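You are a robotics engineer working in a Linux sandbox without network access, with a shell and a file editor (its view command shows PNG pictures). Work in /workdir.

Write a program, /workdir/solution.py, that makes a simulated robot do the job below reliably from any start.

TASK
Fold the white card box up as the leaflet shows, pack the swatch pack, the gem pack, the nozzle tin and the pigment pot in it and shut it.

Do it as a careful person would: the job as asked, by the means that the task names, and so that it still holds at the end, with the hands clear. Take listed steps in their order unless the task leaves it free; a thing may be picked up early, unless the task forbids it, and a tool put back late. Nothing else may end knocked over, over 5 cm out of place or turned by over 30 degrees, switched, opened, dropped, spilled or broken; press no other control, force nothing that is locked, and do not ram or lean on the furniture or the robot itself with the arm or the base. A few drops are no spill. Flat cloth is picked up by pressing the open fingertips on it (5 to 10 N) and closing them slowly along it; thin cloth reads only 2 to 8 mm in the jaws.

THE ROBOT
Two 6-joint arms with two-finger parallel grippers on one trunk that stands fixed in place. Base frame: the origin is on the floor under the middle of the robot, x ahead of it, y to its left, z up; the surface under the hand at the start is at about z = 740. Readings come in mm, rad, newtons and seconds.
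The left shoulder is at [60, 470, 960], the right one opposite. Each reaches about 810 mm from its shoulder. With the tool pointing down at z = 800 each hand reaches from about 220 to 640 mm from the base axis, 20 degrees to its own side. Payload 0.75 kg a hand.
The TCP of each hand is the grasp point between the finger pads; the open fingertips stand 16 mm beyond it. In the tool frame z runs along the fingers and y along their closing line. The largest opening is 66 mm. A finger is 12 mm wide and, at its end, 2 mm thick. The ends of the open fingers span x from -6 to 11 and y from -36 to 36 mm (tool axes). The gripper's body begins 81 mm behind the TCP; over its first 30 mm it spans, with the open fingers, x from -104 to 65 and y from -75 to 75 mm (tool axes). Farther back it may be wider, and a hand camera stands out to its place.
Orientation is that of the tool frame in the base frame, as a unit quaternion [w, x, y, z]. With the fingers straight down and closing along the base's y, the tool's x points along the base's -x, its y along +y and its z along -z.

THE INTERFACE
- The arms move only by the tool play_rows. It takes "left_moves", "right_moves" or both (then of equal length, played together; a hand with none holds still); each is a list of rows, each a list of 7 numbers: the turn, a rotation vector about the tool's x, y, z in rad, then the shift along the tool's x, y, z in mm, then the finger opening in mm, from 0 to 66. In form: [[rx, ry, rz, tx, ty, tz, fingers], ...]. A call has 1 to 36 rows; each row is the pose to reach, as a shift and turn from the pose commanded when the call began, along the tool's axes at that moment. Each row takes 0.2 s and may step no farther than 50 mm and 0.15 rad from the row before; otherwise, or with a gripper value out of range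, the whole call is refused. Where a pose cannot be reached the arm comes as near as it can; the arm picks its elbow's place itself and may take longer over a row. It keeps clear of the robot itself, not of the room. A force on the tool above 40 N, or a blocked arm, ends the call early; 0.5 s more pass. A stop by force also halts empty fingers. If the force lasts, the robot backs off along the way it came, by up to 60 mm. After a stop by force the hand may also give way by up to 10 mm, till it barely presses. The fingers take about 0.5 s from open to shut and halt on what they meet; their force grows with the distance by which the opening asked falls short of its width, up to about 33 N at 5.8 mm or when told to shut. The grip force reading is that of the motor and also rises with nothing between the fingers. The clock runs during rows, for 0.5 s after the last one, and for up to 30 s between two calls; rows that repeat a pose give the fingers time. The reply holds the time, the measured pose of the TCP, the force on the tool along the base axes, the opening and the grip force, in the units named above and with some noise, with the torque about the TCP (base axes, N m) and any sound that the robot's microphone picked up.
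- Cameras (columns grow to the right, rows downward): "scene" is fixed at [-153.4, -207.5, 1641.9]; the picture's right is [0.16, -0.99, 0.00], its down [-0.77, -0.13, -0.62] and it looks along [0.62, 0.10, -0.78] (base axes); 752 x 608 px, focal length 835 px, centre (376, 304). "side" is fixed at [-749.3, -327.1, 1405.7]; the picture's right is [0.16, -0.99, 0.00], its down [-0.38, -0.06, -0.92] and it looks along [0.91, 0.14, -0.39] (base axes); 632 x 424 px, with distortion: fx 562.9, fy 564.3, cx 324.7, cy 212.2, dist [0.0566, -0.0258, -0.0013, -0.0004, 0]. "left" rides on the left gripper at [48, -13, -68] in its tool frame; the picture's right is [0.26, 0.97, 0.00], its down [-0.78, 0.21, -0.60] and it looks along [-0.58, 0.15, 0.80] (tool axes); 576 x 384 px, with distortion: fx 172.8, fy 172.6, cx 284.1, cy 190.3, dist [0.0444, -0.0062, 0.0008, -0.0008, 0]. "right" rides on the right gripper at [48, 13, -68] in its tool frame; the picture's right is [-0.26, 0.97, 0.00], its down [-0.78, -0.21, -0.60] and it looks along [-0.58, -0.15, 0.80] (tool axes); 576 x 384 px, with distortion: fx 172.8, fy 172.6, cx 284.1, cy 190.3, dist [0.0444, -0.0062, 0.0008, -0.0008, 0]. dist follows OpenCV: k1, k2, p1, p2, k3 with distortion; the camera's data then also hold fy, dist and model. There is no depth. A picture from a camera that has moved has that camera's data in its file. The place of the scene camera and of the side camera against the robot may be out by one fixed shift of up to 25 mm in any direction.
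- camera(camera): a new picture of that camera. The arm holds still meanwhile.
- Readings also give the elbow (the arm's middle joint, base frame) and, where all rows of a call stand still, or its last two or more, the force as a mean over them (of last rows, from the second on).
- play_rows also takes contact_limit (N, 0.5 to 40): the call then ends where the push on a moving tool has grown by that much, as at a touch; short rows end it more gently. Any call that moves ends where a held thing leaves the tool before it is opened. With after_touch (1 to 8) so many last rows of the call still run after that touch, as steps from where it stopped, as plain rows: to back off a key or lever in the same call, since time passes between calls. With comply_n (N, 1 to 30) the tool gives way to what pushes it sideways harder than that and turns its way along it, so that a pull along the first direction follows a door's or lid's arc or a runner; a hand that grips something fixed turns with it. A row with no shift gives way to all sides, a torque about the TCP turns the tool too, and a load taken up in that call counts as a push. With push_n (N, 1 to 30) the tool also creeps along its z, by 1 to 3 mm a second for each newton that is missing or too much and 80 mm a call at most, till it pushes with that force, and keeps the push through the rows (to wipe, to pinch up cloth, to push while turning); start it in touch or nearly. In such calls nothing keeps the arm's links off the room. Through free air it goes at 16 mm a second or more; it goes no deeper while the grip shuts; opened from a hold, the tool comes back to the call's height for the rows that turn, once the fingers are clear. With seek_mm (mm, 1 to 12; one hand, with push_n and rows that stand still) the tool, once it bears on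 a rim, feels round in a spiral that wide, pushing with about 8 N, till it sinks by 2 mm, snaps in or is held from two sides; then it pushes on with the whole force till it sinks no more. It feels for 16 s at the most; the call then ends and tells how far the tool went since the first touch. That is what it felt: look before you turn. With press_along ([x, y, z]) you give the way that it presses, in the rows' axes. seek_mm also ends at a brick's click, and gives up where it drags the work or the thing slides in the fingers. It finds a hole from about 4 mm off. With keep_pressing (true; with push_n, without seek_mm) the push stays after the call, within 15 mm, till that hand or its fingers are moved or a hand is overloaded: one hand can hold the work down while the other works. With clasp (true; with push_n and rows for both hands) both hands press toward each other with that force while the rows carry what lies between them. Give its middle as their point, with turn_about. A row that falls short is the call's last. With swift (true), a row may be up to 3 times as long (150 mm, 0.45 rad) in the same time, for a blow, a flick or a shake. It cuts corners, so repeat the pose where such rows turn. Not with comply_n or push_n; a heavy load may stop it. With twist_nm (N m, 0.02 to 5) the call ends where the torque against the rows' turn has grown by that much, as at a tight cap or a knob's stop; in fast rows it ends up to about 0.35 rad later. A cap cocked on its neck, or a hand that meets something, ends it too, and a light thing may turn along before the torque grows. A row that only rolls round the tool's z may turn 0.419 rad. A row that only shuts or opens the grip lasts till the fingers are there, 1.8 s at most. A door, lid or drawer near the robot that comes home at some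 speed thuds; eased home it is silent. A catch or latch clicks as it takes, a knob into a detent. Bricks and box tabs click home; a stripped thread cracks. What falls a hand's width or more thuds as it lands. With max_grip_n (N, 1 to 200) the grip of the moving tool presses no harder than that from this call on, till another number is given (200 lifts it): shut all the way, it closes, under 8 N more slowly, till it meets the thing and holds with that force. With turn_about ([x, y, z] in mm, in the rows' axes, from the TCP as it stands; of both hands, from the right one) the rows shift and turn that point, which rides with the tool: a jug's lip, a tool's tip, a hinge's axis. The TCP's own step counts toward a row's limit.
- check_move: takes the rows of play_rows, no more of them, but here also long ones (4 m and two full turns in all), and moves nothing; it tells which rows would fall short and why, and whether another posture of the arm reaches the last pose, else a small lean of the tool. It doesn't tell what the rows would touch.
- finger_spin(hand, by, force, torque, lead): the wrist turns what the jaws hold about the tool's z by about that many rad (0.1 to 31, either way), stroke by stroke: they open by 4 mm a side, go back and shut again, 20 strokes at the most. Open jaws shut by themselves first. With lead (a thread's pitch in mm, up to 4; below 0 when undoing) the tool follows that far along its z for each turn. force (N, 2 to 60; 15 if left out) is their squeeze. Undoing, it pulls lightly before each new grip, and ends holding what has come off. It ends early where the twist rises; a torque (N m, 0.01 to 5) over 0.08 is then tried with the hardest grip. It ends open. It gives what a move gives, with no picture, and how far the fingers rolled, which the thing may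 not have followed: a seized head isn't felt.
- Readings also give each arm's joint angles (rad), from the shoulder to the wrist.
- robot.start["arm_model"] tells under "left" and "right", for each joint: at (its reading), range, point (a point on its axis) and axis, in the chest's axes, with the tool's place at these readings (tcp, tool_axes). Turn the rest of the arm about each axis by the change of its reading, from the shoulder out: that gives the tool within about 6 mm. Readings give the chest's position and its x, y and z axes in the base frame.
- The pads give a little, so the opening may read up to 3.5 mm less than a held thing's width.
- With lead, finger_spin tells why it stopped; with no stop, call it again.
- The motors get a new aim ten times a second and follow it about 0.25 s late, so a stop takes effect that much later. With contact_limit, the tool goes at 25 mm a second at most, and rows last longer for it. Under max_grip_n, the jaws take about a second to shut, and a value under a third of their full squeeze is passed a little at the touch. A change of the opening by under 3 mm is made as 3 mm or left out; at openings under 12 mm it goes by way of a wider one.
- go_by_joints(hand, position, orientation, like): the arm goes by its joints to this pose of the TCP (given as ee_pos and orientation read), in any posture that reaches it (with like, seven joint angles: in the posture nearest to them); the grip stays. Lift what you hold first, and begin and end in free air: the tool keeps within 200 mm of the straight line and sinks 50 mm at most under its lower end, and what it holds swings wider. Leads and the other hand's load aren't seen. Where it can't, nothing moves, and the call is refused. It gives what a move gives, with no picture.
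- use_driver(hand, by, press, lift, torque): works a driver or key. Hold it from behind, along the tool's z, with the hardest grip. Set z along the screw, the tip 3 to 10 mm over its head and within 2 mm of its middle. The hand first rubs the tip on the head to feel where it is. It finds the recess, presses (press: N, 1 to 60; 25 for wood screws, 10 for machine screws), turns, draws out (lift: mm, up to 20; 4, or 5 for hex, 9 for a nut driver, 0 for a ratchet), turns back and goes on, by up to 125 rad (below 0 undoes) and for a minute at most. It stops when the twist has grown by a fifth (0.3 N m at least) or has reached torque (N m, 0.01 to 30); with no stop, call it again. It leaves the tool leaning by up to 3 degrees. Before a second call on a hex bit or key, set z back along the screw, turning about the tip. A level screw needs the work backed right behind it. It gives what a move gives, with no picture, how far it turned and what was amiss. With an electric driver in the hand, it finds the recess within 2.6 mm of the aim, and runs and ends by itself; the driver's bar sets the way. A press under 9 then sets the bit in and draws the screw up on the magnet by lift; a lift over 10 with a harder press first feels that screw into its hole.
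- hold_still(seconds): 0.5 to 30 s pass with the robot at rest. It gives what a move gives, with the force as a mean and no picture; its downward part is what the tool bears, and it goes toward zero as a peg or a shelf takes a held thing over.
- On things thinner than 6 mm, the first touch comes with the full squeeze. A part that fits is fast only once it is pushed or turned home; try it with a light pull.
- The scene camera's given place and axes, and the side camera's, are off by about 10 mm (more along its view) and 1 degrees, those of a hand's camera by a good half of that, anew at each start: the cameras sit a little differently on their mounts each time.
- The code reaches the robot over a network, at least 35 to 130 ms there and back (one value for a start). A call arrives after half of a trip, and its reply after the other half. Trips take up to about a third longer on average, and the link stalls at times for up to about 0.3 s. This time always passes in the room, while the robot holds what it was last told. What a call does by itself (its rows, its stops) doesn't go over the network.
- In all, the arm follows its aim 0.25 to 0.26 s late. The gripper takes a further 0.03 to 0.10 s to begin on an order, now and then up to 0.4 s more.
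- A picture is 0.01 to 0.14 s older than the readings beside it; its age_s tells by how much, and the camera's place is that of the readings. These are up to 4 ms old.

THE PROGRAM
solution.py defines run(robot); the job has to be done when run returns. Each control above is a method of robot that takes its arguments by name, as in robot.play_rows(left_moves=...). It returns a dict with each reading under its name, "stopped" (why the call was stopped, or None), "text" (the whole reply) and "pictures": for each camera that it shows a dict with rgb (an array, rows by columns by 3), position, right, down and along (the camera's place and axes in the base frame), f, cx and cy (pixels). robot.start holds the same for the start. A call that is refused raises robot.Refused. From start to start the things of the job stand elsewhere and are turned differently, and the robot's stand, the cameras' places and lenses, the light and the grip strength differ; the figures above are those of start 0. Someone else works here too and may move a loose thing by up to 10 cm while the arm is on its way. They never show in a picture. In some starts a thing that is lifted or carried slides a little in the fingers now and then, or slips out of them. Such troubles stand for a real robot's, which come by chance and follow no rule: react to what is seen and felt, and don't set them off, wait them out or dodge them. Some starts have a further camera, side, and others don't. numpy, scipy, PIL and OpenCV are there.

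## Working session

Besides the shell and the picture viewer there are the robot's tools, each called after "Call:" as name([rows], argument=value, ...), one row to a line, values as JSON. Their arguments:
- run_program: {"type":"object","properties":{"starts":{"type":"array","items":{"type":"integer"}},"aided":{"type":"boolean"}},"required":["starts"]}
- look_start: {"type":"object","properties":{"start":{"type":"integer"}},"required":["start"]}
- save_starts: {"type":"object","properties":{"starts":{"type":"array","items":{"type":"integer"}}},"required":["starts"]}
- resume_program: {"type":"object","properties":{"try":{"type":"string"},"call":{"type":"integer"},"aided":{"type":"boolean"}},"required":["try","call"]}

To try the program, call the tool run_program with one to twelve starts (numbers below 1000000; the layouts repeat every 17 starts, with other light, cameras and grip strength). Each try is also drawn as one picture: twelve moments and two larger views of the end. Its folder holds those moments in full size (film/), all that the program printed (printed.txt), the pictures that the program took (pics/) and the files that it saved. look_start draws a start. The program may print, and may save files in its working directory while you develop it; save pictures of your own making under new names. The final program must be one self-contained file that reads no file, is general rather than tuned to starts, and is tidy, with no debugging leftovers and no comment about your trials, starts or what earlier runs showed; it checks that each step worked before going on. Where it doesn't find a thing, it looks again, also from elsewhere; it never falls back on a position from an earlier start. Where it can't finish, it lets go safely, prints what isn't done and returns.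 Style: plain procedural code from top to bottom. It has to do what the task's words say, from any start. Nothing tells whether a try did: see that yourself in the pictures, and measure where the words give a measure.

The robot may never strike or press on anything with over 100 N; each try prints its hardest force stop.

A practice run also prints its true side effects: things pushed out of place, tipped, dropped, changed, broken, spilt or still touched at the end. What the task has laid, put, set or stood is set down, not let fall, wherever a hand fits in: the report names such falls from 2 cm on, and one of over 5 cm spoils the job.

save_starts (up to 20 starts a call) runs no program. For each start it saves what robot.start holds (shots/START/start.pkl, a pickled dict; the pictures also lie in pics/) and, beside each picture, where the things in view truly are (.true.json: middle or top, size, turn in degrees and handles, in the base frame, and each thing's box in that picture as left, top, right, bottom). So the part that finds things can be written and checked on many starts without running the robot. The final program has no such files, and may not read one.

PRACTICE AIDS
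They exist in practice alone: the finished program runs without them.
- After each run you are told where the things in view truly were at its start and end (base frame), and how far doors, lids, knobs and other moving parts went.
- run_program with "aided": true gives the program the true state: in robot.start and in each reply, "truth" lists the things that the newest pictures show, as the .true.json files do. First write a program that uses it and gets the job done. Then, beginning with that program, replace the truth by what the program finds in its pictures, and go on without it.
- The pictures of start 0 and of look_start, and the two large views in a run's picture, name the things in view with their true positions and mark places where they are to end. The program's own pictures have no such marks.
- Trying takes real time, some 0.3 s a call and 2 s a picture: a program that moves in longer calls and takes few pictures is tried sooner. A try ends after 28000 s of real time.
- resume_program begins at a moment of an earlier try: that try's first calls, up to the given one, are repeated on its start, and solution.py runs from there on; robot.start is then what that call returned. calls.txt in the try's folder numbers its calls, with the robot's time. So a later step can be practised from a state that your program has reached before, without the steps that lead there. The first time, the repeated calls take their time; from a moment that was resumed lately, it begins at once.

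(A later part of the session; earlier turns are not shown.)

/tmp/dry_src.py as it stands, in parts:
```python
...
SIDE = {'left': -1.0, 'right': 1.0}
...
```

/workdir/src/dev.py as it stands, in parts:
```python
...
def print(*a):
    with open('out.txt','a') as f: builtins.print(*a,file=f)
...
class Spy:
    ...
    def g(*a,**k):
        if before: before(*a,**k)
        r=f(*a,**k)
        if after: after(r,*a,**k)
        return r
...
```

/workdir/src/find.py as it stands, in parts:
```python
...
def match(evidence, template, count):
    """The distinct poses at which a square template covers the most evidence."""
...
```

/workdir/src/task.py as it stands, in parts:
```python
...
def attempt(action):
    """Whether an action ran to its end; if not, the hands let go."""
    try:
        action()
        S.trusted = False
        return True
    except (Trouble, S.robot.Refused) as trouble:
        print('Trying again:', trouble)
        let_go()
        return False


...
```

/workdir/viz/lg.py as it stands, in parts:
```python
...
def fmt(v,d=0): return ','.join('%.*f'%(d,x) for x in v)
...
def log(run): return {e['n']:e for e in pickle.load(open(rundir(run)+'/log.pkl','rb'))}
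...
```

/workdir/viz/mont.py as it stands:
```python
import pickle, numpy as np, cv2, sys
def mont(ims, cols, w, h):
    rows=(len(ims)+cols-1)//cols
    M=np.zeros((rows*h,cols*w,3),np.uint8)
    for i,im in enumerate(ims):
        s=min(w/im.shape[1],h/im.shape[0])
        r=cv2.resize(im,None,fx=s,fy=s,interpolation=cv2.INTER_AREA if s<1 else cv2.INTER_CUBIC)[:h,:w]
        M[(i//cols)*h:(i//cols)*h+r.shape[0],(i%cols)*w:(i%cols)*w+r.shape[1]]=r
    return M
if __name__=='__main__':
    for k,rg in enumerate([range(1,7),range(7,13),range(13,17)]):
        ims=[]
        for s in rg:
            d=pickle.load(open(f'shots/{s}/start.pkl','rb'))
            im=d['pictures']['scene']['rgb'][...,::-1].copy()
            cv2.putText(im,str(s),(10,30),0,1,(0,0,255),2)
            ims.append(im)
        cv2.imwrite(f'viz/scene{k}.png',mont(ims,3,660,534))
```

Call:
run_program(starts=[5,14,12,3,9,1], aided=true)

```text
start 5: the program ran to its end; ended at 1378 s after 691 calls; force stops 0; side effects: none; picture: runs/061_start5/film.png
truly, at the start (base frame, mm): white card box middle [487.0, -49.0, 741.0], turned -165.0 degrees; swatch pack middle [616.0, 344.0, 750.0], turned 20.0 degrees; white card box inside top [487.0, -51.0, 743.0], turned -165.0 degrees; gem pack middle [426.0, 211.0, 750.0], turned -109.0 degrees; nozzle tin middle [299.0, 229.0, 750.0], turned -21.0 degrees; pigment pot middle [395.0, 325.0, 751.0], turned -162.0 degrees; white card box right front ear middle [351.0, 20.0, 741.0], turned to -0.0 degrees (shut 90.0, open 0.0); white card box right side middle [378.0, -79.0, 741.0], turned to -0.0 degrees (shut 90.0, open 0.0); white card box right back ear middle [405.0, -178.0, 741.0], turned to 0.0 degrees (shut 90.0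, open 0.0); white card box front wall middle [460.0, 51.0, 741.0], turned to -0.0 degrees (shut 90.0, open 0.0); white card box wall top middle [452.0, 79.0, 741.0], turned to -0.0 degrees (shut 90.0, open 0.0); white card box inner wall middle [445.0, 108.0, 741.0], turned to -0.0 degrees (shut 90.0, open 0.0); white card box back wall middle [514.0, -149.0, 741.0], turned to -0.0 degrees (shut 90.0, open 0.0); white card box right lid wing middle [442.0, -273.0, 741.0], turned to 0.0 degrees (shut 90.0, open 0.0); white card box left front ear middle [569.0, 79.0, 741.0], turned to -0.0 degrees (shut 90.0, open 0.0); white card box left side middle [596.0, -20.0, 741.0], turned to -0.0 degrees (shut 90.0, open 0.0)
truly, at the end (base frame, mm): white card box middle [408.0, -8.0, 741.0], turned 177.0 degrees; swatch pack middle [374.0, -35.0, 753.0], turned -93.0 degrees; white card box inside top [408.0, -9.0, 743.0], turned 177.0 degrees; gem pack middle [441.0, -45.0, 753.0], turned -86.0 degrees; nozzle tin middle [441.0, 20.0, 753.0], turned 62.0 degrees; pigment pot middle [380.0, 27.0, 754.0], turned -57.0 degrees; white card box wall top middle [413.0, 66.0, 795.0], turned to 78.5 degrees (shut 90.0, open 0.0); white card box right back ear middle [347.0, -78.0, 768.0], turned to 89.5 degrees (shut 90.0, open 0.0); white card box right front ear middle [355.0, 69.0, 768.0], turned to 89.6 degrees (shut 90.0, open 0.0); white card box back wall middle [404.0, -85.0, 768.0], turned to 88.7 degrees (shut 90.0, open 0.0)
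truly, parts that move: white card box right front ear turns from 90 (shut) to 0 (open) degrees: -0 at the start, -4.9 to 146.9 on the way, 89.6 at the end; white card box right side turns from 90 (shut) to 0 (open) degrees: -0 at the start, -0 to 137 on the way, 89.3 at the end; white card box right back ear turns from 90 (shut) to 0 (open) degrees: 0 at the start, -4.9 to 150.8 on the way, 89.5 at the end; white card box front wall turns from 90 (shut) to 0 (open) degrees: -0 at the start, -0.1 to 95.1 on the way, 89.6 at the end; white card box wall top turns from 90 (shut) to 0 (open) degrees: -0 at the start, -0 to 87.1 on the way, 78.5 at the end; white card box inner wall turns from 90 (shut) to 0 (open) degrees: -0 at the start, -0 to 125.6 on the way, 100.6 at the end; white card box back wall turns from 90 (shut) to 0 (open) degrees: -0 at the start, -1.1 to 90.5 on the way, 88.7 at the end; white card box right lid wing turns from 90 (shut) to 0 (open) degrees: 0 at the start, 0 to 153.4 on the way, 88.3 at the end
=93/101 lid=100/92 W+=98/88 flap=66/88
== 8 call 690 t 1374

start 14: the program ran to its end; ended at 1103 s after 542 calls; force stops 1, the hardest at 50 N; side effects: none; picture: runs/061_start14/film.png
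truly, at the start (base frame, mm): white card box middle [342.0, -120.0, 741.0], turned 169.0 degrees; swatch pack middle [649.0, 262.0, 750.0], turned -148.0 degrees; white card box inside top [342.0, -121.0, 743.0], turned 169.0 degrees; gem pack middle [554.0, -161.0, 750.0], turned 10.0 degrees; nozzle tin middle [471.0, 156.0, 750.0], turned 85.0 degrees; pigment pot middle [513.0, 97.0, 751.0], turned 121.0 degrees; white card box front wall middle [362.0, -18.0, 741.0], turned to -0.0 degrees (shut 90.0, open 0.0); white card box right side middle [231.0, -98.0, 741.0], turned to -0.0 degrees (shut 90.0, open 0.0); white card box back wall middle [322.0, -221.0, 741.0], turned to -0.0 degrees (shut 90.0, open 0.0); white card box wall top middle [368.0, 11.0, 741.0], turned to -0.0 degrees (shut 90.0, open 0.0); white card box left side middle [453.0, -142.0, 741.0], turned to -0.0 degrees (shut 90.0, open 0.0); white card box inner wall middle [374.0, 40.0, 741.0], turned to -0.0 degrees (shut 90.0, open 0.0); white card box right front ear middle [251.0, 3.0, 741.0], turned to -0.0 degrees (shut 90.0, open 0.0); white card box right back ear middle [212.0, -198.0, 741.0], turned to 0.0 degrees (shut 90.0, open 0.0); white card box left front ear middle [473.0, -41.0, 741.0], turned to -0.0 degrees (shut 90.0, open 0.0); white card box left back ear middle [433.0, -242.0, 741.0], turned to 0.0 degrees (shut 90.0, open 0.0)
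truly, at the end (base frame, mm): white card box middle [420.0, 29.0, 742.0], turned 171.0 degrees; swatch pack middle [649.0, 262.0, 750.0], turned -148.0 degrees; white card box inside top [420.0, 27.0, 743.0], turned 171.0 degrees; gem pack middle [316.0, -639.0, 750.0], turned 59.0 degrees; nozzle tin middle [545.0, 273.0, 750.0], turned 113.0 degrees; pigment pot middle [595.0, 345.0, 751.0], turned 103.0 degrees; white card box right back ear middle [349.0, -37.0, 771.0], turned to 84.4 degrees (shut 90.0, open 0.0); white card box left back ear middle [469.0, -61.0, 772.0], turned to 75.3 degrees (shut 90.0, open 0.0); white card box right side middle [333.0, 43.0, 768.0], turned to 85.0 degrees (shut 90.0, open 0.0); white card box inner wall middle [434.0, 112.0, 800.0], turned to 69.3 degrees (shut 90.0, open 0.0); white card box back wall middle [404.0, -73.0, 742.0], turned to -0.0 degrees (shut 90.0, open 0.0); white card box left side middle [510.0, 14.0, 768.0], turned to 81.2 degrees (shut 90.0, open 0.0); white card box right front ear middle [373.0, 111.0, 770.0], turned to 88.3 degrees (shut 90.0, open 0.0); white card box left front ear middle [493.0, 92.0, 772.0], turned to 88.2 degrees (shut 90.0, open 0.0); white card box wall top middle [438.0, 136.0, 787.0], turned to 37.1 degrees (shut 90.0, open 0.0); white card box front wall middle [435.0, 120.0, 763.0], turned to 52.5 degrees (shut 90.0, open 0.0)
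truly, parts that move: white card box front wall turns from 90 (shut) to 0 (open) degrees: -0 at the start, -0.1 to 95.4 on the way, 52.5 at the end; white card box right side turns from 90 (shut) to 0 (open) degrees: -0 at the start, -0 to 143.3 on the way, 85 at the end; white card box back wall turns from 90 (shut) to 0 (open) degrees: -0 at the start, -1.2 to 1.4 on the way, -0 at the end; white card box wall top turns from 90 (shut) to 0 (open) degrees: -0 at the start, -0.2 to 67.1 on the way, 37.1 at the end; white card box left side turns from 90 (shut) to 0 (open) degrees: -0 at the start, -0 to 140.3 on the way, 81.2 at the end; white card box inner wall turns from 90 (shut) to 0 (open) degrees: -0 at the start, -0.1 to 123.6 on the way, 69.3 at the end; white card box right front ear turns from 90 (shut) to 0 (open) degrees: -0 at the start, -19.3 to 157.5 on the way, 88.3 at the end; white card box right back ear turns from 90 (shut) to 0 (open) degrees: 0 at the start, -19.3 to 149.4 on the way, 84.4 at the end
nt:1888 < steps:2004 < harness:2023
== fail call 542 t 1103

start 12: the program ran to its end; ended at 1813 s after 883 calls; force stops 1, the hardest at 44 N; side effects: none; picture: runs/061_start12/film.png
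truly, at the start (base frame, mm): white card box middle [286.0, -304.0, 741.0], turned 118.0 degrees; swatch pack middle [359.0, -69.0, 750.0], turned -8.0 degrees; white card box inside top [285.0, -305.0, 743.0], turned 118.0 degrees; gem pack middle [521.0, -199.0, 750.0], turned -26.0 degrees; nozzle tin middle [476.0, 36.0, 750.0], turned 62.0 degrees; pigment pot middle [424.0, 100.0, 751.0], turned -35.0 degrees; box leaflet middle [501.0, -502.0, 873.0], turned -149.0 degrees; white card box left front ear middle [429.0, -357.0, 741.0], turned to -0.0 degrees (shut 90.0, open 0.0); white card box left side middle [338.0, -404.0, 741.0], turned to -0.0 degrees (shut 90.0, open 0.0); white card box front wall middle [378.0, -256.0, 741.0], turned to -0.0 degrees (shut 90.0, open 0.0); white card box wall top middle [404.0, -242.0, 741.0], turned to -0.0 degrees (shut 90.0, open 0.0); white card box inner wall middle [430.0, -229.0, 741.0], turned to -0.0 degrees (shut 90.0, open 0.0); white card box left back ear middle [247.0, -451.0, 741.0], turned to 0.0 degrees (shut 90.0, open 0.0); white card box back wall middle [195.0, -352.0, 741.0], turned to -0.0 degrees (shut 90.0, open 0.0); white card box right front ear middle [325.0, -156.0, 741.0], turned to -0.0 degrees (shut 90.0, open 0.0); white card box right side middle [234.0, -204.0, 741.0], turned to -0.0 degrees (shut 90.0, open 0.0)
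truly, at the end (base frame, mm): white card box middle [396.0, 11.0, 741.0], turned 176.0 degrees; swatch pack middle [362.0, -14.0, 753.0], turned 86.0 degrees; white card box inside top [396.0, 9.0, 743.0], turned 176.0 degrees; gem pack middle [423.0, -23.0, 753.0], turned -93.0 degrees; nozzle tin middle [427.0, 38.0, 753.0], turned 78.0 degrees; pigment pot middle [365.0, 47.0, 754.0], turned 75.0 degrees; box leaflet middle [501.0, -502.0, 873.0], turned -149.0 degrees; white card box wall top middle [400.0, 84.0, 795.0], turned to 80.5 degrees (shut 90.0, open 0.0); white card box right front ear middle [343.0, 88.0, 768.0], turned to 89.6 degrees (shut 90.0, open 0.0); white card box front wall middle [401.0, 87.0, 768.0], turned to 89.5 degrees (shut 90.0, open 0.0); white card box inner wall middle [400.0, 80.0, 769.0], turned to 98.6 degrees (shut 90.0, open 0.0); white card box lid flap middle [400.0, 77.0, 768.0], turned to 88.1 degrees (shut 90.0, open 0.0); white card box back wall middle [391.0, -66.0, 768.0], turned to 89.8 degrees (shut 90.0, open 0.0)
truly, parts that move: white card box left front ear turns from 90 (shut) to 0 (open) degrees: -0 at the start, -10.7 to 158 on the way, 89.6 at the end; white card box left side turns from 90 (shut) to 0 (open) degrees: -0 at the start, -0 to 141 on the way, 89.4 at the end; white card box front wall turns from 90 (shut) to 0 (open) degrees: -0 at the start, -0.1 to 95.5 on the way, 89.5 at the end; white card box wall top turns from 90 (shut) to 0 (open) degrees: -0 at the start, -0.3 to 89.6 on the way, 80.5 at the end; white card box inner wall turns from 90 (shut) to 0 (open) degrees: -0 at the start, -0 to 126 on the way, 98.6 at the end; white card box left back ear turns from 90 (shut) to 0 (open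) degrees: 0 at the start, -10.8 to 161.8 on the way, 89.6 at the end; white card box back wall turns from 90 (shut) to 0 (open) degrees: -0 at the start, -0.5 to 90.5 on the way, 89.8 at the end; white card box right front ear turns from 90 (shut) to 0 (open) degrees: -0 at the start, -19.4 to 158 on the way, 89.6 at the end
0 top=86/80 in=93/99 bw=89/90 W+=82/88
== 8 call 882 t 1811

start 3: the program ran to its end; ended at 1497 s after 734 calls; force stops 1, the hardest at 43 N; side effects: none; picture: runs/061_start3/film.png
truly, at the start (base frame, mm): white card box middle [378.0, -55.0, 741.0], turned 147.0 degrees; swatch pack middle [516.0, 157.0, 750.0], turned 5.0 degrees; white card box inside top [377.0, -57.0, 743.0], turned 147.0 degrees; gem pack middle [369.0, 270.0, 750.0], turned 121.0 degrees; nozzle tin middle [338.0, 360.0, 750.0], turned 124.0 degrees; pigment pot middle [506.0, 283.0, 751.0], turned -110.0 degrees; white card box right side middle [282.0, 5.0, 741.0], turned to -0.0 degrees (shut 90.0, open 0.0); white card box right back ear middle [227.0, -81.0, 741.0], turned to 0.0 degrees (shut 90.0, open 0.0); white card box right front ear middle [338.0, 92.0, 741.0], turned to -0.0 degrees (shut 90.0, open 0.0); white card box back wall middle [322.0, -143.0, 741.0], turned to -0.0 degrees (shut 90.0, open 0.0); white card box front wall middle [433.0, 32.0, 741.0], turned to -0.0 degrees (shut 90.0, open 0.0); white card box wall top middle [449.0, 57.0, 741.0], turned to -0.0 degrees (shut 90.0, open 0.0); white card box right lid wing middle [181.0, -173.0, 741.0], turned to 0.0 degrees (shut 90.0, open 0.0); white card box inner wall middle [465.0, 82.0, 741.0], turned to -0.0 degrees (shut 90.0, open 0.0); white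 card box left side middle [473.0, -116.0, 741.0], turned to -0.0 degrees (shut 90.0, open 0.0); white card box lid middle [269.0, -225.0, 741.0], turned to -0.0 degrees (shut 90.0, open 0.0)
truly, at the end (base frame, mm): white card box middle [404.0, -1.0, 741.0], turned 174.0 degrees; swatch pack middle [367.0, -23.0, 753.0], turned 84.0 degrees; white card box inside top [403.0, -3.0, 743.0], turned 174.0 degrees; gem pack middle [434.0, -42.0, 753.0], turned -96.0 degrees; nozzle tin middle [439.0, 19.0, 753.0], turned -78.0 degrees; pigment pot middle [377.0, 33.0, 754.0], turned -133.0 degrees; white card box wall top middle [412.0, 72.0, 795.0], turned to 77.8 degrees (shut 90.0, open 0.0); white card box right front ear middle [354.0, 78.0, 768.0], turned to 89.6 degrees (shut 90.0, open 0.0); white card box back wall middle [395.0, -78.0, 768.0], turned to 88.7 degrees (shut 90.0, open 0.0); white card box right back ear middle [339.0, -68.0, 768.0], turned to 89.5 degrees (shut 90.0, open 0.0); white card box front wall middle [412.0, 75.0, 768.0], turned to 89.6 degrees (shut 90.0, open 0.0)
truly, parts that move: white card box right side turns from 90 (shut) to 0 (open) degrees: -0 at the start, -0 to 143.4 on the way, 89.4 at the end; white card box right back ear turns from 90 (shut) to 0 (open) degrees: 0 at the start, -19.4 to 150.7 on the way, 89.5 at the end; white card box right front ear turns from 90 (shut) to 0 (open) degrees: -0 at the start, -19.4 to 149.3 on the way, 89.6 at the end; white card box back wall turns from 90 (shut) to 0 (open) degrees: -0 at the start, -0.3 to 90.5 on the way, 88.7 at the end; white card box front wall turns from 90 (shut) to 0 (open) degrees: -0 at the start, -0.1 to 94.5 on the way, 89.6 at the end; white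 card box wall top turns from 90 (shut) to 0 (open) degrees: -0 at the start, -0.1 to 85.1 on the way, 77.8 at the end; white card box right lid wing turns from 90 (shut) to 0 (open) degrees: 0 at the start, 0 to 154.4 on the way, 88.6 at the end; white card box inner wall turns from 90 (shut) to 0 (open) degrees: -0 at the start, -0 to 120.7 on the way, 101.3 at the end
+=79/90 top=86/78 in=93/101 flap=62/87
== 8 call 733 t 1493

start 9: the program ran to its end; ended at 1451 s after 726 calls; force stops 0; side effects: none; picture: runs/061_start9/film.png
truly, at the start (base frame, mm): white card box middle [320.0, -30.0, 741.0], turned -149.0 degrees; swatch pack middle [471.0, 224.0, 750.0], turned -151.0 degrees; white card box inside top [321.0, -32.0, 743.0], turned -149.0 degrees; gem pack middle [252.0, 303.0, 750.0], turned 40.0 degrees; nozzle tin middle [441.0, 327.0, 750.0], turned 110.0 degrees; pigment pot middle [501.0, 134.0, 751.0], turned -10.0 degrees; white card box left side middle [416.0, 29.0, 741.0], turned to -0.0 degrees (shut 90.0, open 0.0); white card box back wall middle [374.0, -119.0, 741.0], turned to -0.0 degrees (shut 90.0, open 0.0); white card box front wall middle [266.0, 58.0, 741.0], turned to -0.0 degrees (shut 90.0, open 0.0); white card box left back ear middle [470.0, -59.0, 741.0], turned to 0.0 degrees (shut 90.0, open 0.0); white card box left front ear middle [363.0, 116.0, 741.0], turned to -0.0 degrees (shut 90.0, open 0.0); white card box wall top middle [250.0, 83.0, 741.0], turned to -0.0 degrees (shut 90.0, open 0.0); white card box right side middle [223.0, -89.0, 741.0], turned to -0.0 degrees (shut 90.0, open 0.0); white card box right back ear middle [277.0, -177.0, 741.0], turned to 0.0 degrees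 (shut 90.0, open 0.0); white card box inner wall middle [235.0, 108.0, 741.0], turned to -0.0 degrees (shut 90.0, open 0.0); white card box right front ear middle [170.0, -2.0, 741.0], turned to -0.0 degrees (shut 90.0, open 0.0)
truly, at the end (base frame, mm): white card box middle [420.0, 5.0, 741.0], turned 177.0 degrees; swatch pack middle [385.0, -19.0, 753.0], turned -93.0 degrees; white card box inside top [420.0, 3.0, 743.0], turned 177.0 degrees; gem pack middle [450.0, -34.0, 753.0], turned 87.0 degrees; nozzle tin middle [452.0, 31.0, 753.0], turned -165.0 degrees; pigment pot middle [389.0, 44.0, 754.0], turned 36.0 degrees; white card box wall top middle [424.0, 79.0, 795.0], turned to 84.4 degrees (shut 90.0, open 0.0); white card box right front ear middle [366.0, 81.0, 768.0], turned to 89.6 degrees (shut 90.0, open 0.0); white card box front wall middle [424.0, 82.0, 768.0], turned to 89.5 degrees (shut 90.0, open 0.0); white card box inner wall middle [423.0, 75.0, 769.0], turned to 94.8 degrees (shut 90.0, open 0.0); white card box right back ear middle [359.0, -65.0, 768.0], turned to 90.4 degrees (shut 90.0, open 0.0); white card box lid flap middle [423.0, 70.0, 771.0], turned to 87.6 degrees (shut 90.0, open 0.0)
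truly, parts that move: white card box left side turns from 90 (shut) to 0 (open) degrees: -0 at the start, -0 to 143 on the way, 89.3 at the end; white card box back wall turns from 90 (shut) to 0 (open) degrees: -0 at the start, -0.2 to 90.5 on the way, 88.4 at the end; white card box front wall turns from 90 (shut) to 0 (open) degrees: -0 at the start, -0.1 to 91.5 on the way, 89.5 at the end; white card box left back ear turns from 90 (shut) to 0 (open) degrees: 0 at the start, -14.2 to 160.3 on the way, 90.6 at the end; white card box left front ear turns from 90 (shut) to 0 (open) degrees: -0 at the start, -14 to 161.1 on the way, 89.6 at the end; white card box wall top turns from 90 (shut) to 0 (open) degrees: -0 at the start, -0 to 86.1 on the way, 84.4 at the end; white card box right side turns from 90 (shut) to 0 (open) degrees: -0 at the start, -0 to 143.9 on the way, 89.3 at the end; white card box right back ear turns from 90 (shut) to 0 (open) degrees: 0 at the start, -20.9 to 159.9 on the way, 90.4 at the end
k[724] n2 422,4,88 err 2,-1,1 B+=78/90
== 8 call 725 t 1448

start 1: the program ran to its end; ended at 2192 s after 1016 calls; force stops 2, the hardest at 43 N; side effects: none; picture: runs/061_start1/film.png
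truly, at the start (base frame, mm): white card box middle [295.0, -124.0, 741.0], turned 122.0 degrees; swatch pack middle [549.0, 33.0, 750.0], turned -81.0 degrees; white card box inside top [294.0, -125.0, 743.0], turned 122.0 degrees; gem pack middle [694.0, 204.0, 750.0], turned -44.0 degrees; nozzle tin middle [624.0, 91.0, 750.0], turned 75.0 degrees; pigment pot middle [484.0, 101.0, 751.0], turned -91.0 degrees; white card box front wall middle [383.0, -69.0, 741.0], turned to -0.0 degrees (shut 90.0, open 0.0); white card box left side middle [356.0, -220.0, 741.0], turned to -0.0 degrees (shut 90.0, open 0.0); white card box wall top middle [408.0, -53.0, 741.0], turned to -0.0 degrees (shut 90.0, open 0.0); white card box left front ear middle [442.0, -165.0, 741.0], turned to -0.0 degrees (shut 90.0, open 0.0); white card box back wall middle [208.0, -179.0, 741.0], turned to -0.0 degrees (shut 90.0, open 0.0); white card box right side middle [235.0, -28.0, 741.0], turned to -0.0 degrees (shut 90.0, open 0.0); white card box inner wall middle [433.0, -38.0, 741.0], turned to -0.0 degrees (shut 90.0, open 0.0); white card box left back ear middle [269.0, -274.0, 741.0], turned to 0.0 degrees (shut 90.0, open 0.0); white card box right front ear middle [322.0, 26.0, 741.0], turned to -0.0 degrees (shut 90.0, open 0.0); white card box right back ear middle [148.0, -83.0, 741.0], turned to 0.0 degrees (shut 90.0, open 0.0)
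truly, at the end (base frame, mm): white card box middle [443.0, 158.0, 741.0], turned -166.0 degrees; swatch pack middle [409.0, 135.0, 753.0], turned -77.0 degrees; white card box inside top [443.0, 156.0, 743.0], turned -166.0 degrees; gem pack middle [483.0, 149.0, 753.0], turned -76.0 degrees; nozzle tin middle [465.0, 200.0, 753.0], turned 22.0 degrees; pigment pot middle [402.0, 191.0, 754.0], turned -75.0 degrees; white card box lid flap middle [460.0, 88.0, 943.0], turned to -9.1 degrees (shut 90.0, open 0.0); box leaflet middle [564.0, -345.0, 873.0], turned -142.0 degrees; white card box lid middle [465.0, 68.0, 852.0], turned to 53.1 degrees (shut 90.0, open 0.0); white card box wall top middle [425.0, 229.0, 794.0], turned to 93.7 degrees (shut 90.0, open 0.0); white card box right lid wing middle [378.0, 67.0, 850.0], turned to 81.7 degrees (shut 90.0, open 0.0); white card box right front ear middle [369.0, 215.0, 768.0], turned to 89.6 degrees (shut 90.0, open 0.0); white card box front wall middle [424.0, 232.0, 768.0], turned to 89.5 degrees (shut 90.0, open 0.0); white card box inner wall middle [426.0, 225.0, 768.0], turned to 85.5 degrees (shut 90.0, open 0.0); white card box left lid wing middle [540.0, 108.0, 850.0], turned to 90.1 degrees (shut 90.0, open 0.0); white card box left front ear middle [480.0, 243.0, 767.0], turned to 89.6 degrees (shut 90.0, open 0.0)
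truly, parts that move: white card box front wall turns from 90 (shut) to 0 (open) degrees: -0 at the start, -0.1 to 93.3 on the way, 89.5 at the end; white card box left side turns from 90 (shut) to 0 (open) degrees: -0 at the start, -0 to 141.4 on the way, 91.4 at the end; white card box wall top turns from 90 (shut) to 0 (open) degrees: -0 at the start, -0 to 93.8 on the way, 93.7 at the end; white card box left front ear turns from 90 (shut) to 0 (open) degrees: -0 at the start, -13.7 to 159.8 on the way, 89.6 at the end; white card box back wall turns from 90 (shut) to 0 (open) degrees: -0 at the start, -0.1 to 90.5 on the way, 51.3 at the end; white card box right side turns from 90 (shut) to 0 (open) degrees: -0 at the start, -0 to 140.5 on the way, 89.6 at the end; white card box inner wall turns from 90 (shut) to 0 (open) degrees: -0 at the start, -0 to 123.8 on the way, 85.5 at the end; white card box left back ear turns from 90 (shut) to 0 (open) degrees: 0 at the start, -13.7 to 162.5 on the way, 89.3 at the end
x:1911 < steps:2004 < harness:2023
== fail call 1016 t 2192
```

```bash
cd /workdir && cat > out.sh <<'EOF'
#!/bin/bash
# compact view of dev logs: out.sh RUNPREFIX [steps, e.g. 58: only these steps and any with trouble are shown]
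for d in /workdir/runs/$1*; do echo "##### $(basename $d)"; python3 - "$d/out.txt" "${2:-12345678}" <<'PY'
import sys,re
t=open(sys.argv[1]).read()
t=re.sub(r'\n    look\[\d+\] n1',' ->',t); t=re.sub(r'\n    look\[\d+\]',' ->',t); t=re.sub(r'\n    hover',' hover',t); t=re.sub(r'    views.*\| res','    res',t); t=re.sub(r' err (-?\d,){2}-?[01] ',' ',t)
t=re.sub(r'\n *## (\d+) stopped in.*?(?=\nTrying)',r' ##\1',t); t=re.sub(r' \(the readings.*?measured one|; the commanded pose is now the measured one','',t); t=t.replace('the force on the tool passed its limit at','FORCE').replace('stopped in row','row').replace('Trying again:','!!').replace('## ','#').replace('heard click, click','click')
t=re.sub(r'=(-?\d+)/(-?\d+)',lambda m:'='+m[2] if abs(int(m[1])-int(m[2]))<3 else m[0],t); t=re.sub(r' top=86/\d+| in=93/\d+','',t)
t=re.sub(' +',' ',t).replace('\n [',' [').replace('\n!!',' !!').replace('\n #',' #')
k=0
for part in re.split(r'\n(?===)',t):
    m=re.match(r'== (\d)',part); k=int(m[1])+1 if m else k+1
    if str(k) in sys.argv[2] or '!!' in part or 'FAIL' in part or 'Looking' in part: print(re.sub(r'^== (\d) call (\d+) t \d+',r'S%d@\2'%k,part))
PY
done
EOF
./out.sh 061 5 | cut -c1-1500
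```

```text
##### 061_start1
S5@355 [355] raise_front  [355] nip_up in 1 32 -> 392,19,80 -> n2 393,20,80 fw=50 top=-17/1 in=36/19 [394] lay_over S+ 93 -> 394,21,80 S+=81 top=-19/1 in=34/19 [407] lay_over S- 93 -> 396,23,80 S-=82 B-=79 fw=55/49 top=-19/1 in=34/19 [423] lock_front  #449 click -> 397,23,80 S+=89 S-=89 fw=90 top=84
S8@736 [736] shut_lid -> n3 412,6,77 B+=82/86 bw=50 lid=52 flap=42 [785] shut_lid ##796 !! row 13 (right hand): FORCE 40 N -> n2 429,12,83 B+=82/86 B-=89/93 bw=61/52 lid=44/54 flap=49/42 [807] shut_lid  [853] overview -> n9 424,51,84 B-=89 top=88 in=91 flap=85/-7 [867] shut_lid ##876 !! row 13 (right hand): FORCE 43 N [889] overview -> n9 445,66,93 W+=85 flap=80/-7 [903] shut_lid  [945] overview -> n9 445,114,99 flap=46/-9 [958] shut_lid  [1002] overview -> n9 439,156,105 W+=85/82 flap=84/-9
FAIL Stuck('the lid does not stay shut') shut_box:1911 < steps:2004 < harness:2023
##### 061_start12
S5@407 [407] raise_front  [407] nip_up in 1 32 -> 391,-9,86 -> n2 393,-6,86  [444] raise_front  [444] nip_up in 1 32 -> 393,-7,86 -> n2 395,-4,86 fw=51 top=-3/1 in=15 [482] lay_over S- 93 -> 394,-2,87 S-=83 B-=79 top=-3/1 [497] lock_front  !! the inner wall does not go down past the ears -> n2 395,-3,87 top=-0/10 in=45/38 [520] lock_front ##533 !! row 10 (left hand): FORCE 44 N -> n2 396,-3,87 S+=82 top=5/10 in=51 [546] lock_front  #571 click -> 397,-2,87 S+=89 S-=89 fw=90 top=88 in=91
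##### 061_start14
S5@340 [340] raise_front  [340] nip_up in 1 32 -> 406,14,81 in=12/0 -> n2 408,15,81  [382] raise_front  [382] nip_up in 1 32 -> 407,17,81 in=17/11 -> n2 410,18,81 fw=52 top=-4/1 [421] lay_over S+ 93 -> 412,19,81 S+=85 [439] lay_over S- 93 -> 414,20,83 err 5,5,2 S-=78 B-=75 [452] lock_front ##465 !! row 10 (left hand): FORCE 50 N -> n2 415,18,83 err 5,2,2 S-=81 fw=61/52 top=9/15 in=28/38 [479] lock_front  !! the tabs did not click -> n2 425,32,82 F+=95/88 F-=97/88 top=37 in=69 [519] lock_front  !! something is in the way of the right hand -> n2 425,33,82 F+=95/88 F-=100/88 [530] lock_front  !! something is in the way of the right hand -> n2 425,33,82 F+=95/88 F-=101/88
FAIL Stuck('the front wall does not lock') fold_front:1888 < steps:2004 < harness:2023
##### 061_start3
S3@111 [111] nip_up S+ 3 -> 413,2,92 S+=4 [136] nip_up S+ 3 ##143 !! row 1 (left hand): FORCE 43 N -> 413,1,92 S+=4 [151] nip_up S+ 3 -> 413,0,92 S+=62 [175] lay_over S+ 155 -> 418,-2,92 S+=78 [188] lay_over S+ 160 -> 425,-2,92 S+=84 F+=0/-5 B+=0/-4 [203] nip_up S- 3 [203] slide_leg -> 406,-8,88 F+=0/-5 B+=0/-4 -> 405,-11,86 S-=59 F+=0/-5 B+=0/-4 [248] lay_over S- 155 -> 400,-10,86 S-=78 F+=0/-5 B+=0/-4 [261] lay_over S- 160 -> 394,-8,86 S-=83 F+=0/-5 B+=0/-4
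S5@353 [353] raise_front  [353] nip_up in 1 32 -> 395,-11,86 in=17/13 -> n2 396,-10,86 fw=47/51 top=-5/1 in=30/17 [393] lay_over S+ 93 -> 399,-10,86 S+=85 top=-10/1 in=23/17 [408] lay_over S- 93 -> 399,-8,85 S-=83 B-=78 top=-10/1 in=23/17 [422] lock_front  #450 click -> 399,-11,85 S+=89 S-=89 F+=90 fw=90 top=84
##### 061_start5
S5@300 [300] raise_front  [300] nip_up in 1 32 -> 397,-11,87 in=14/10 -> n2 397,-9,87 fw=51 in=20/17 [339] lay_over S+ 93 -> 403,-10,87 S+=79 top=-3/1 [355] lay_over S- 93 -> 404,-7,87 S-=81 B-=79 top=-4/1 [370] lock_front  #399 click -> 406,-12,87 S+=89 S-=89 F+=90 F-=90 fw=90 top=85 in=94
##### 061_start9
S5@341 [341] raise_front  [341] nip_up in 1 32 -> 397,-11,86 -> n2 400,-9,87 top=-5/3 in=29/22 [384] lay_over S+ 93 -> 405,-8,86 S+=80/85 fw=48 top=-6/3 in=27/22 [398] lay_over S- 93 -> 419,-4,88 S-=80 in=28/22 [414] lock_front  #444 click -> 421,-3,88 S+=89 S-=89 fw=90 top=84 in=95
```

```bash
cd /workdir && t(){ python3 viz/lg.py $1 $2 $3 $4 | cut -c1-100 | sed 's/<lock_front[a-z<]*//; s/<nip_up[a-z_<]*//; s/<attem[a-z]*//'; echo; }; t 061_start12 506 510 left; t 061_start12 531 533 left; t 061_start12 556 560 left; t 061_start14 462 465 left; t 061_start5 381 385 left; ./out.sh 061_start14 34 | cut -c1-900 | head -3;  t 061_start14 340 357 left
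```

```text
506 settle |l 173,-29,49 miss 0.4,0.6,-0.7 F 0,-2,2 w57.3/56 f0 
507 move |l 63,-32,62 miss -0.3,-1.6,3.7 F 5,6,5 w52.9/53 f1 
508 move |l 60,-32,60 miss -7.1,-1.6,13.4 F 3,5,13 w38.4/38 f3 
509 move |l 57,-33,61 miss -15.4,-2.7,44.2 F 6,12,36 w31.1/14 f10 
510 set_grip<let_go |l 61,-33,59 miss 3.3,-0.7,-1.7 F -4,-6,11 w40.9/41 f0 

531 move |l 64,-30,60 miss 0.5,0.1,1.8 F 3,6,4 w53.3/53 f0 
532 move |l 63,-30,55 miss -4.3,0.2,8.3 F 1,5,9 w40.0/38 f8 
533 move |l 60,-32,52 miss -12.8,-1.4,35.3 F -5,-5,2 w34.6/14 f2 

556 move |l 70,-28,21 miss -2.9,2.0,4.4 F -2,0,11 w15.1/14 f8 
557 set_grip |l 73,-28,18 miss 0.5,1.8,1.2 F -2,1,16 w8.0/0 f32 
558 wait |l 73,-28,17 miss 0.5,1.7,1.1 F -1,1,16 w8.0/0 f32 
559 lean |l 73,-29,18 miss 0.4,1.5,1.1 F -0,2,19 w8.0/0 f32 
560 wait |l 73,-29,17 miss 0.5,1.5,1.1 F -1,1,19 w8.0/0 f32 

462 settle |l 171,-30,49 miss -1.1,0.5,-0.6 F 1,1,2 w57.0/56 f0 
463 move |l 65,-33,60 miss 1.9,-3.4,2.1 F 5,4,5 w54.1/53 f0 
464 move |l 60,-34,57 miss -7.2,-3.6,10.6 F 4,7,14 w38.4/38 f1 
465 move |l 59,-34,58 miss -13.6,-3.8,41.3 F 2,4,3 w31.7/14 f4 

381 move |l 63,-31,62 miss -0.2,-1.4,4.0 F 5,7,4 w54.4/53 f0 
382 move |l 63,-31,53 miss -3.8,-1.2,7.0 F 1,2,8 w38.8/38 f2 
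383 move |l 62,-31,46 miss -11.0,-1.2,29.3 F -3,0,26 w31.6/14 f8 
384 set_grip |l 65,-32,45 miss -7.7,-1.9,28.3 F 4,8,30 w23.5/0 f33 
385 wait |l 68,-33,44 miss -4.8,-2.5,28.0 F 11,13,29 w17.0/0 f33 

##### 061_start14
S3@139 [139] nip_up S+ 3 -> 404,17,85 S+=64 [166] lay_over S+ 155 -> 409,15,84 S+=80 [181] lay_over S+ 160 -> 417,13,84 S+=84 F+=0/-5 B+=0/-5 [196] nip_up S- 3 [196] slide_leg -> 406,7,81 err 6,3,2 F+=0/-5 B+=0/-5 -> 405,9,80 S-=64 F+=0/-5 B+=0/-5 [246] lay_over S- 155 -> 401,13,80 S-=81 F+=0/-5 B+=0/-5
S4@261 [261] fold_ear F+ -> 402,13,80 S+=77 F+=90 B+=0/-5 [280] fold_ear F- -> 403,14,81 S-=68 F-=91 B+=0/-5 [298] fold_ear B+ -> 402,14,81 S+=78 B+=85 [319] fold_ear B- -> 403,14,81 S-=68 B-=91
340 wait<mark<steps<harnes |l 345,148,328 miss 3.2,-2.6,-2.7 F -1,-3,1 w59.5/60 f0 
341 swing<travel<park<pin_ |l 345,148,327 miss 3.3,-2.1,-2.9 F -0,-3,-0 w59.5/60 f0 
342 swing<travel<press<pin |l 166,1,74 miss 3.1,1.4,2.8 F 2,3,1 w65.6/66 f0 
343 camera left
344 move<arrive<press<pin_ |l 163,1,9 miss -0.1,1.0,-0.1 F 0,-1,2 w65.6/66 f0 
345 move<press<pin_down<ni |l 163,2,3 miss 0.3,1.7,3.2 F 3,6,10 w65.9/66 f1 
346 lean<press<pin_down<ni |l 164,1,3 miss 0.5,1.4,3.0 F 4,9,26 w65.6/66 f0 
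347 move |l 165,1,3 miss 4.6,0.9,2.4 F 8,9,29 w62.4/0 f8 
348 lean |l 165,1,3 miss 4.6,0.7,2.5 F 7,9,30 w61.4/0 f8 
349 move |l 154,4,12 miss -4.5,4.0,-6.1 F -1,2,11 w25.9/0 f0 
350 wait |l 157,7,4 miss -1.9,7.1,-13.2 F -1,-0,6 w0.0/0 f4 
351 move |l 172,-5,4 miss 5.8,-4.9,2.5 F 3,-4,12 w65.0/66 f0 
352 move<lift_off |l 169,-1,9 miss 2.4,-1.4,1.2 F -3,-4,-4 w65.9/66 f0 
353 move<lift_off |l 166,-2,73 miss 0.0,-2.3,1.5 F -0,-1,-2 w65.9/66 f0 
354 swing<travel<look |l 70,36,241 miss 0.7,0.0,-0.1 F -4,-5,1 w65.9/66 f0 
355 camera left
356 swing<travel<park<hold |l 344,150,326 miss 0.8,1.2,-4.5 F -1,-3,0 w65.9/66 f0 
357 swing<travel<press<hol |l 345,151,326 miss 2.0,2.4,-4.8 F -0,-3,1 w65.9/66 f0 
```

```bash
cd /workdir && cat > /tmp/t1.py <<'EOF'
exec(open('/workdir/viz/lg.py').read().split("if __name__")[0])
for d in sorted(glob.glob('/workdir/runs/06[01]*')):
    L=log(d.split('/')[-1]); out=[]
    for n,e in L.items():
        if e['by'][-1]=='play' and 'pin_down' in e['by'] and 'lean' in e['by'] and 'nip_up' in L[n+1]['by']:
            h=[h for h in SIDE if L[n]['arm'][h]['push'][2]<-5][0]
            out.append('%d:%s%.0f/%.0f/%.0f F%.0f'%(n,h[0],*[L[n+k]['r'][h+'_grip_width'] for k in (1,2,4)],L[n+1]['r'][h+'_wrist_force'][2]))
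    print(d[14:],' '.join(out))
EOF
python3 /tmp/t1.py; t(){ python3 viz/lg.py $1 $2 $3 $4 | cut -c1-100 | sed 's/<lock_front[a-z<]*//; s/<nip_up[a-z_<]*//; s/<attem[a-z]*//'; echo; }; t 061_start3 116 121 left; t 061_start3 141 143 left; python3 viz/lg.py 061_start14 488 512 | cut -c1-150 | sed 's/<lock_front[a-z<]*//; s/<attem[a-z]*//'
```

```text
060_start12 199:l57/56/50 F20 277:r55/54/50 F18 411:l55/55/53 F22
060_start14 149:l57/57/49 F18 213:r57/56/50 F16 354:l60/57/52 F26 371:l46/32/0 F3 386:l59/59/51 F14 401:l51/50/47 F16
060_start16 111:r56/56/50 F23 172:r56/55/50 F17 287:l60/55/53 F20 443:r49/49/42 F24 480:r51/50/41 F18 519:r50/49/42 F13
060_start3 
060_start5 113:l57/57/49 F21 180:r53/53/50 F17 312:l60/55/53 F23 338:l54/54/51 F14
060_start9 
061_start1 146:l58/58/49 F22 227:r53/53/50 F17 346:l62/61/0 F29 388:l60/57/52 F25
061_start12 209:l56/56/50 F22 285:r53/53/50 F17 414:l60/58/0 F26 450:l58/55/51 F25 589:r50/50/41 F22 627:r51/50/41 F19 664:r49/49/41 F25
061_start14 146:l58/58/49 F22 227:r53/53/50 F17 346:l62/61/0 F29 388:l60/57/52 F25
061_start3 117:l59/58/0 F24 142:l62/66/66 F9 156:l59/57/50 F28 229:r59/59/49 F15 360:l51/51/49 F22 467:r46/46/42 F19 510:r51/51/41 F19 547:r48/48/42 F21
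061_start5 111:l54/54/50 F18 176:r55/55/50 F17 306:l60/53/52 F22 416:r50/50/41 F27 455:r49/49/41 F21 498:r47/47/42 F23
061_start9 141:l56/56/49 F21 214:r57/52/49 F16 349:l52/52/51 F20 462:r50/50/42 F20 501:r49/49/41 F20 543:r48/48/42 F24
116 move<press<pin_down<ni |l 60,115,2 miss 1.1,2.0,1.9 F 3,1,7 w65.9/66 f0 
117 lean<press<pin_down<ni |l 60,115,2 miss 1.2,2.1,1.7 F -0,-2,27 w65.8/66 f0 
118 move |l 60,118,1 miss 1.0,7.4,0.7 F 7,10,24 w59.4/0 f6 
119 lean |l 59,118,1 miss 0.8,7.9,0.7 F 4,8,27 w58.0/0 f9 
120 move |l 65,103,8 miss 6.6,-0.4,-14.1 F 4,5,3 w8.3/0 f0 
121 wait |l 67,104,4 miss 8.4,0.7,-17.8 F 5,4,3 w0.0/0 f24 

141 move<press<pin_down<ni |l 55,114,2 miss 0.8,0.9,1.7 F 7,2,20 w65.9/66 f2 
142 lean<press<pin_down<ni |l 55,114,2 miss 0.8,1.1,1.6 F 4,2,32 w65.8/66 f1 
143 move |l 55,116,2 miss 0.7,6.1,1.3 F 3,2,9 w61.6/0 f3 

488 settle |l 147,-30,72 miss 0.4,0.3,-0.9 F -0,-1,1 w55.7/56 f0 |r -31,43,4 miss -0.8,-0.8,1.0 F -6,3,23 w25.9/26 f0 
489 move |l 64,-34,60 miss 0.6,-3.6,1.9 F 3,6,3 w52.8/53 f0 
490 move |l 63,-33,52 miss -4.4,-2.9,5.4 F 1,3,8 w39.7/38 f7 
491 move |l 69,-30,28 miss -3.4,0.3,11.7 F 2,6,20 w19.5/14 f25 
492 set_grip |l 74,-30,24 miss 1.1,0.2,7.7 F 5,8,21 w9.6/0 f26 
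493 wait |l 74,-30,23 miss 1.8,-0.2,7.0 F 3,7,20 w8.3/0 f21 
494 lean 
495 wait 
496 lean 
497 move<lift_off<lock_fro |r -30,43,10 miss -0.1,-0.5,0.8 F 4,-2,-3 w25.9/26 f0 
498 move<lift_off<lock_fro |r -28,42,74 miss 1.9,-1.7,1.6 F -0,-0,-3 w25.9/26 f0 
499 swing<travel<lock_fron |r 69,63,96 miss -1.3,0.5,-2.2 F -1,0,1 w0.0/0 f25 
500 move<arrive |r 70,63,64 miss -0.5,1.0,-2.4 F 0,0,2 w0.0/0 f26 
501 move |r 70,63,58 miss -0.2,0.8,0.4 F -3,1,5 w0.0/0 f26 
502 lean |r 70,62,58 miss -0.8,-0.0,0.1 F -6,-0,25 w0.0/0 f26 
503 set_grip 
504 wait |r 69,61,56 miss -1.9,-0.8,-1.8 F -10,1,24 w0.0/0 f26 
505 lean |l 74,-31,23 miss 1.2,-0.5,6.6 F 3,4,-1 w8.3/0 f21 |r 65,62,43 miss -5.5,0.1,-14.1 F -1,-1,5 w0.0/0 f26 
506 set_grip 
507 wait 
508 move<lift_off<lock_fro |r 82,57,108 miss 11.8,-4.8,44.3 F -1,-1,-3 w0.0/0 f26 
509 move<lift_off<lock_fro |r 80,58,178 miss 9.4,-4.2,50.0 F -0,-1,-3 w0.0/0 f26 
510 lean |l 74,-31,23 miss 1.4,-0.5,6.5 F -4,-5,2 w8.3/0 f22 |r 80,58,178 miss 9.6,-4.3,50.8 F -0,-0,-2 w0.0/0 f26 
511 set_grip |l 73,-30,23 miss 0.6,-0.2,6.6 F -1,-0,-0 w30.4/30 f0 |r 80,58,179 miss 9.9,-4.0,51.5 F -1,0,-3 w0.0/0 f26 
512 move<lift_off<lock_fro |l 69,-37,48 miss -3.3,-6.9,25.6 F -0,1,-3 w30.1/30 f1 |r 81,58,180 miss 10.2,-4.1,52.7 F 0,-0,-2 w0.0/0 f26 
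```

```bash
cd /workdir && cat > /tmp/t1.py <<'EOF'
exec(open('/workdir/viz/lg.py').read().split("if __name__")[0])
L=log('061_start14')
for n in range(502,510):
    e=L[n]; r=e['r']; print(n,e['call'],r['stopped'],[k for k in r if 'reach' in k],'R',fmt(r['right_ee_pos']),'cmd',fmt(e['arm']['right']['cmd'][:3,3]),'L',fmt(r['left_ee_pos']),'cmd',fmt(e['arm']['left']['cmd'][:3,3]),r['left_grip_width'])
import collections
c=collections.Counter()
for d in sorted(glob.glob('/workdir/runs/06[01]*')):
    L=log(d.split('/')[-1])
    for n,e in L.items():
        if e['r'].get('stopped') and 'held' in e['r']['stopped']: c[' '.join(x for x in e['by'] if x not in('g','<lambda>','play','attempt','persist'))]+=1
print(c)
EOF
python3 /tmp/t1.py; grep -n '^50[3-8]' runs/061_start14/calls.txt | cut -c1-200
```

```text
502 play_rows None [] R 369,69,807 cmd 368,72,811 L 458,83,774 cmd 460,85,764 8.3
503 play_rows None [] R 369,69,807 cmd 359,54,765 L 458,83,774 cmd 460,85,764 8.3
504 hold_still None [] R 370,68,805 cmd 359,54,765 L 458,83,773 cmd 460,85,764 8.3
505 play_rows None [] R 368,64,793 cmd 359,54,765 L 457,82,774 cmd 460,85,764 8.3
506 play_rows None [] R 368,64,793 cmd 356,47,750 L 457,82,774 cmd 460,85,764 8.3
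507 hold_still None [] R 368,64,793 cmd 356,47,750 L 458,82,774 cmd 460,85,764 8.3
508 play_rows None [] R 376,80,855 cmd 356,47,750 L 458,83,774 cmd 460,85,764 8.3
509 play_rows None [] R 373,78,924 cmd 370,78,847 L 458,82,774 cmd 460,85,764 8.3
Counter({'carry_item travel swing': 1})
503:503 1027.5 s play_rows
504:504 1030.1 s hold_still
505:505 1031.6 s play_rows
506:506 1032.4 s play_rows
507:507 1035.0 s hold_still
508:508 1036.5 s play_rows
```

```bash
cd /workdir && cat > /tmp/t1.py <<'EOF'
exec(open('/workdir/viz/lg.py').read().split("if __name__")[0])
L=log('061_start14')
print({k:v for k,v in L[505]['r'].items() if 'joint' not in k and 'truth' not in k and 'chest' not in k})
import collections
c=collections.Counter()
for d in sorted(glob.glob('/workdir/runs/06[01]*')):
    for n,e in log(d.split('/')[-1]).items(): c.update(k for k in e['r'] if k not in L[504]['r'])
print(c)
EOF
python3 /tmp/t1.py; python3 viz/lg.py 061_start14 512 528 right | cut -c1-110 | sed 's/<lock_front[a-z<]*//; s/<attem[a-z]*//'
```

```text
{'stopped': None, 'clock': 1031.6, 'left_ee_pos': [457.4, 82.5, 773.7], 'left_orientation': [-0.071, 0.096, 0.993, 0.017], 'left_wrist_force': [-3.4, 3.2, -1.1], 'left_wrist_torque': [-0.08, -0.1, -0.02], 'left_grip_width': 8.3, 'left_finger_force': 20.8, 'left_elbow': [274.0, 270.9, 1050.1], 'right_ee_pos': [368.3, 64.5, 793.0], 'right_orientation': [0.179, 0.485, 0.814, 0.265], 'right_wrist_force': [1.1, -1.2, 5.2], 'right_wrist_torque': [0.04, 0.07, -0.01], 'right_grip_width': 0.0, 'right_finger_force': 25.6, 'right_elbow': [162.0, -222.9, 1108.9], 'stops so far': '1, the hardest at 50 N'}
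Counter({"left joints allow a turn about the tool's z of": 2855, "right joints allow a turn about the tool's z of": 2636, 'taken': 1166, 'heard': 5, 'stopped in row 8 (left hand)': 3, 'stopped in row 10 (left hand)': 3, 'stopped in row 7 (left hand)': 1, 'stopped in row 6 (left hand)': 1, 'stopped in row 1 (left hand)': 1})
512 move<lift_off<lock_fro |r 81,58,180 miss 10.2,-4.1,52.7 F 0,-0,-2 w0.0/0 f26 
513 move<lift_off<lock_fro |r 81,58,181 miss 10.6,-4.0,53.6 F 1,-1,-2 w0.0/0 f26 
514 swing<travel<park<look |r -402,45,344 miss -6.1,3.0,13.9 F -0,-1,2 w0.0/0 f26 
515 swing<travel<look |r -404,44,343 miss -7.7,2.3,13.6 F 2,-1,2 w0.0/0 f26 
516 camera left
517 swing<travel<park<look |r -404,44,343 miss -7.9,2.5,13.1 F 1,-0,0 w0.0/0 f26 
518 swing<travel<look |r -105,51,307 miss -5.6,1.1,36.0 F -5,3,-2 w65.9/66 f0 
519 camera right
520 swing<travel<press<loc |r -16,37,115 miss 14.0,-7.2,41.3 F -4,2,0 w25.9/26 f0 
521 camera right
522 move<arrive<press<lock |r -14,35,53 miss 16.1,-8.9,41.1 F 1,-1,2 w25.9/26 f0 
523 set_grip<let_go |r -8,32,66 miss 5.5,-2.9,12.9 F 2,-0,-2 w35.8/36 f0 
524 move<lift_off<let_go<a |r 0,27,105 miss 14.2,-8.2,45.7 F 0,-0,-2 w35.8/36 f0 
525 move<lift_off<let_go<a |r -3,27,153 miss 10.7,-7.7,47.5 F -0,1,-3 w35.8/36 f0 
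526 swing<travel<park<look |r -3,27,153 miss 10.7,-7.7,48.1 F 0,0,-2 w35.8/36 f0 
527 swing<travel<look |r -102,49,307 miss -1.7,-0.3,36.2 F 6,-3,2 w65.9/66 f0 
528 camera right
```

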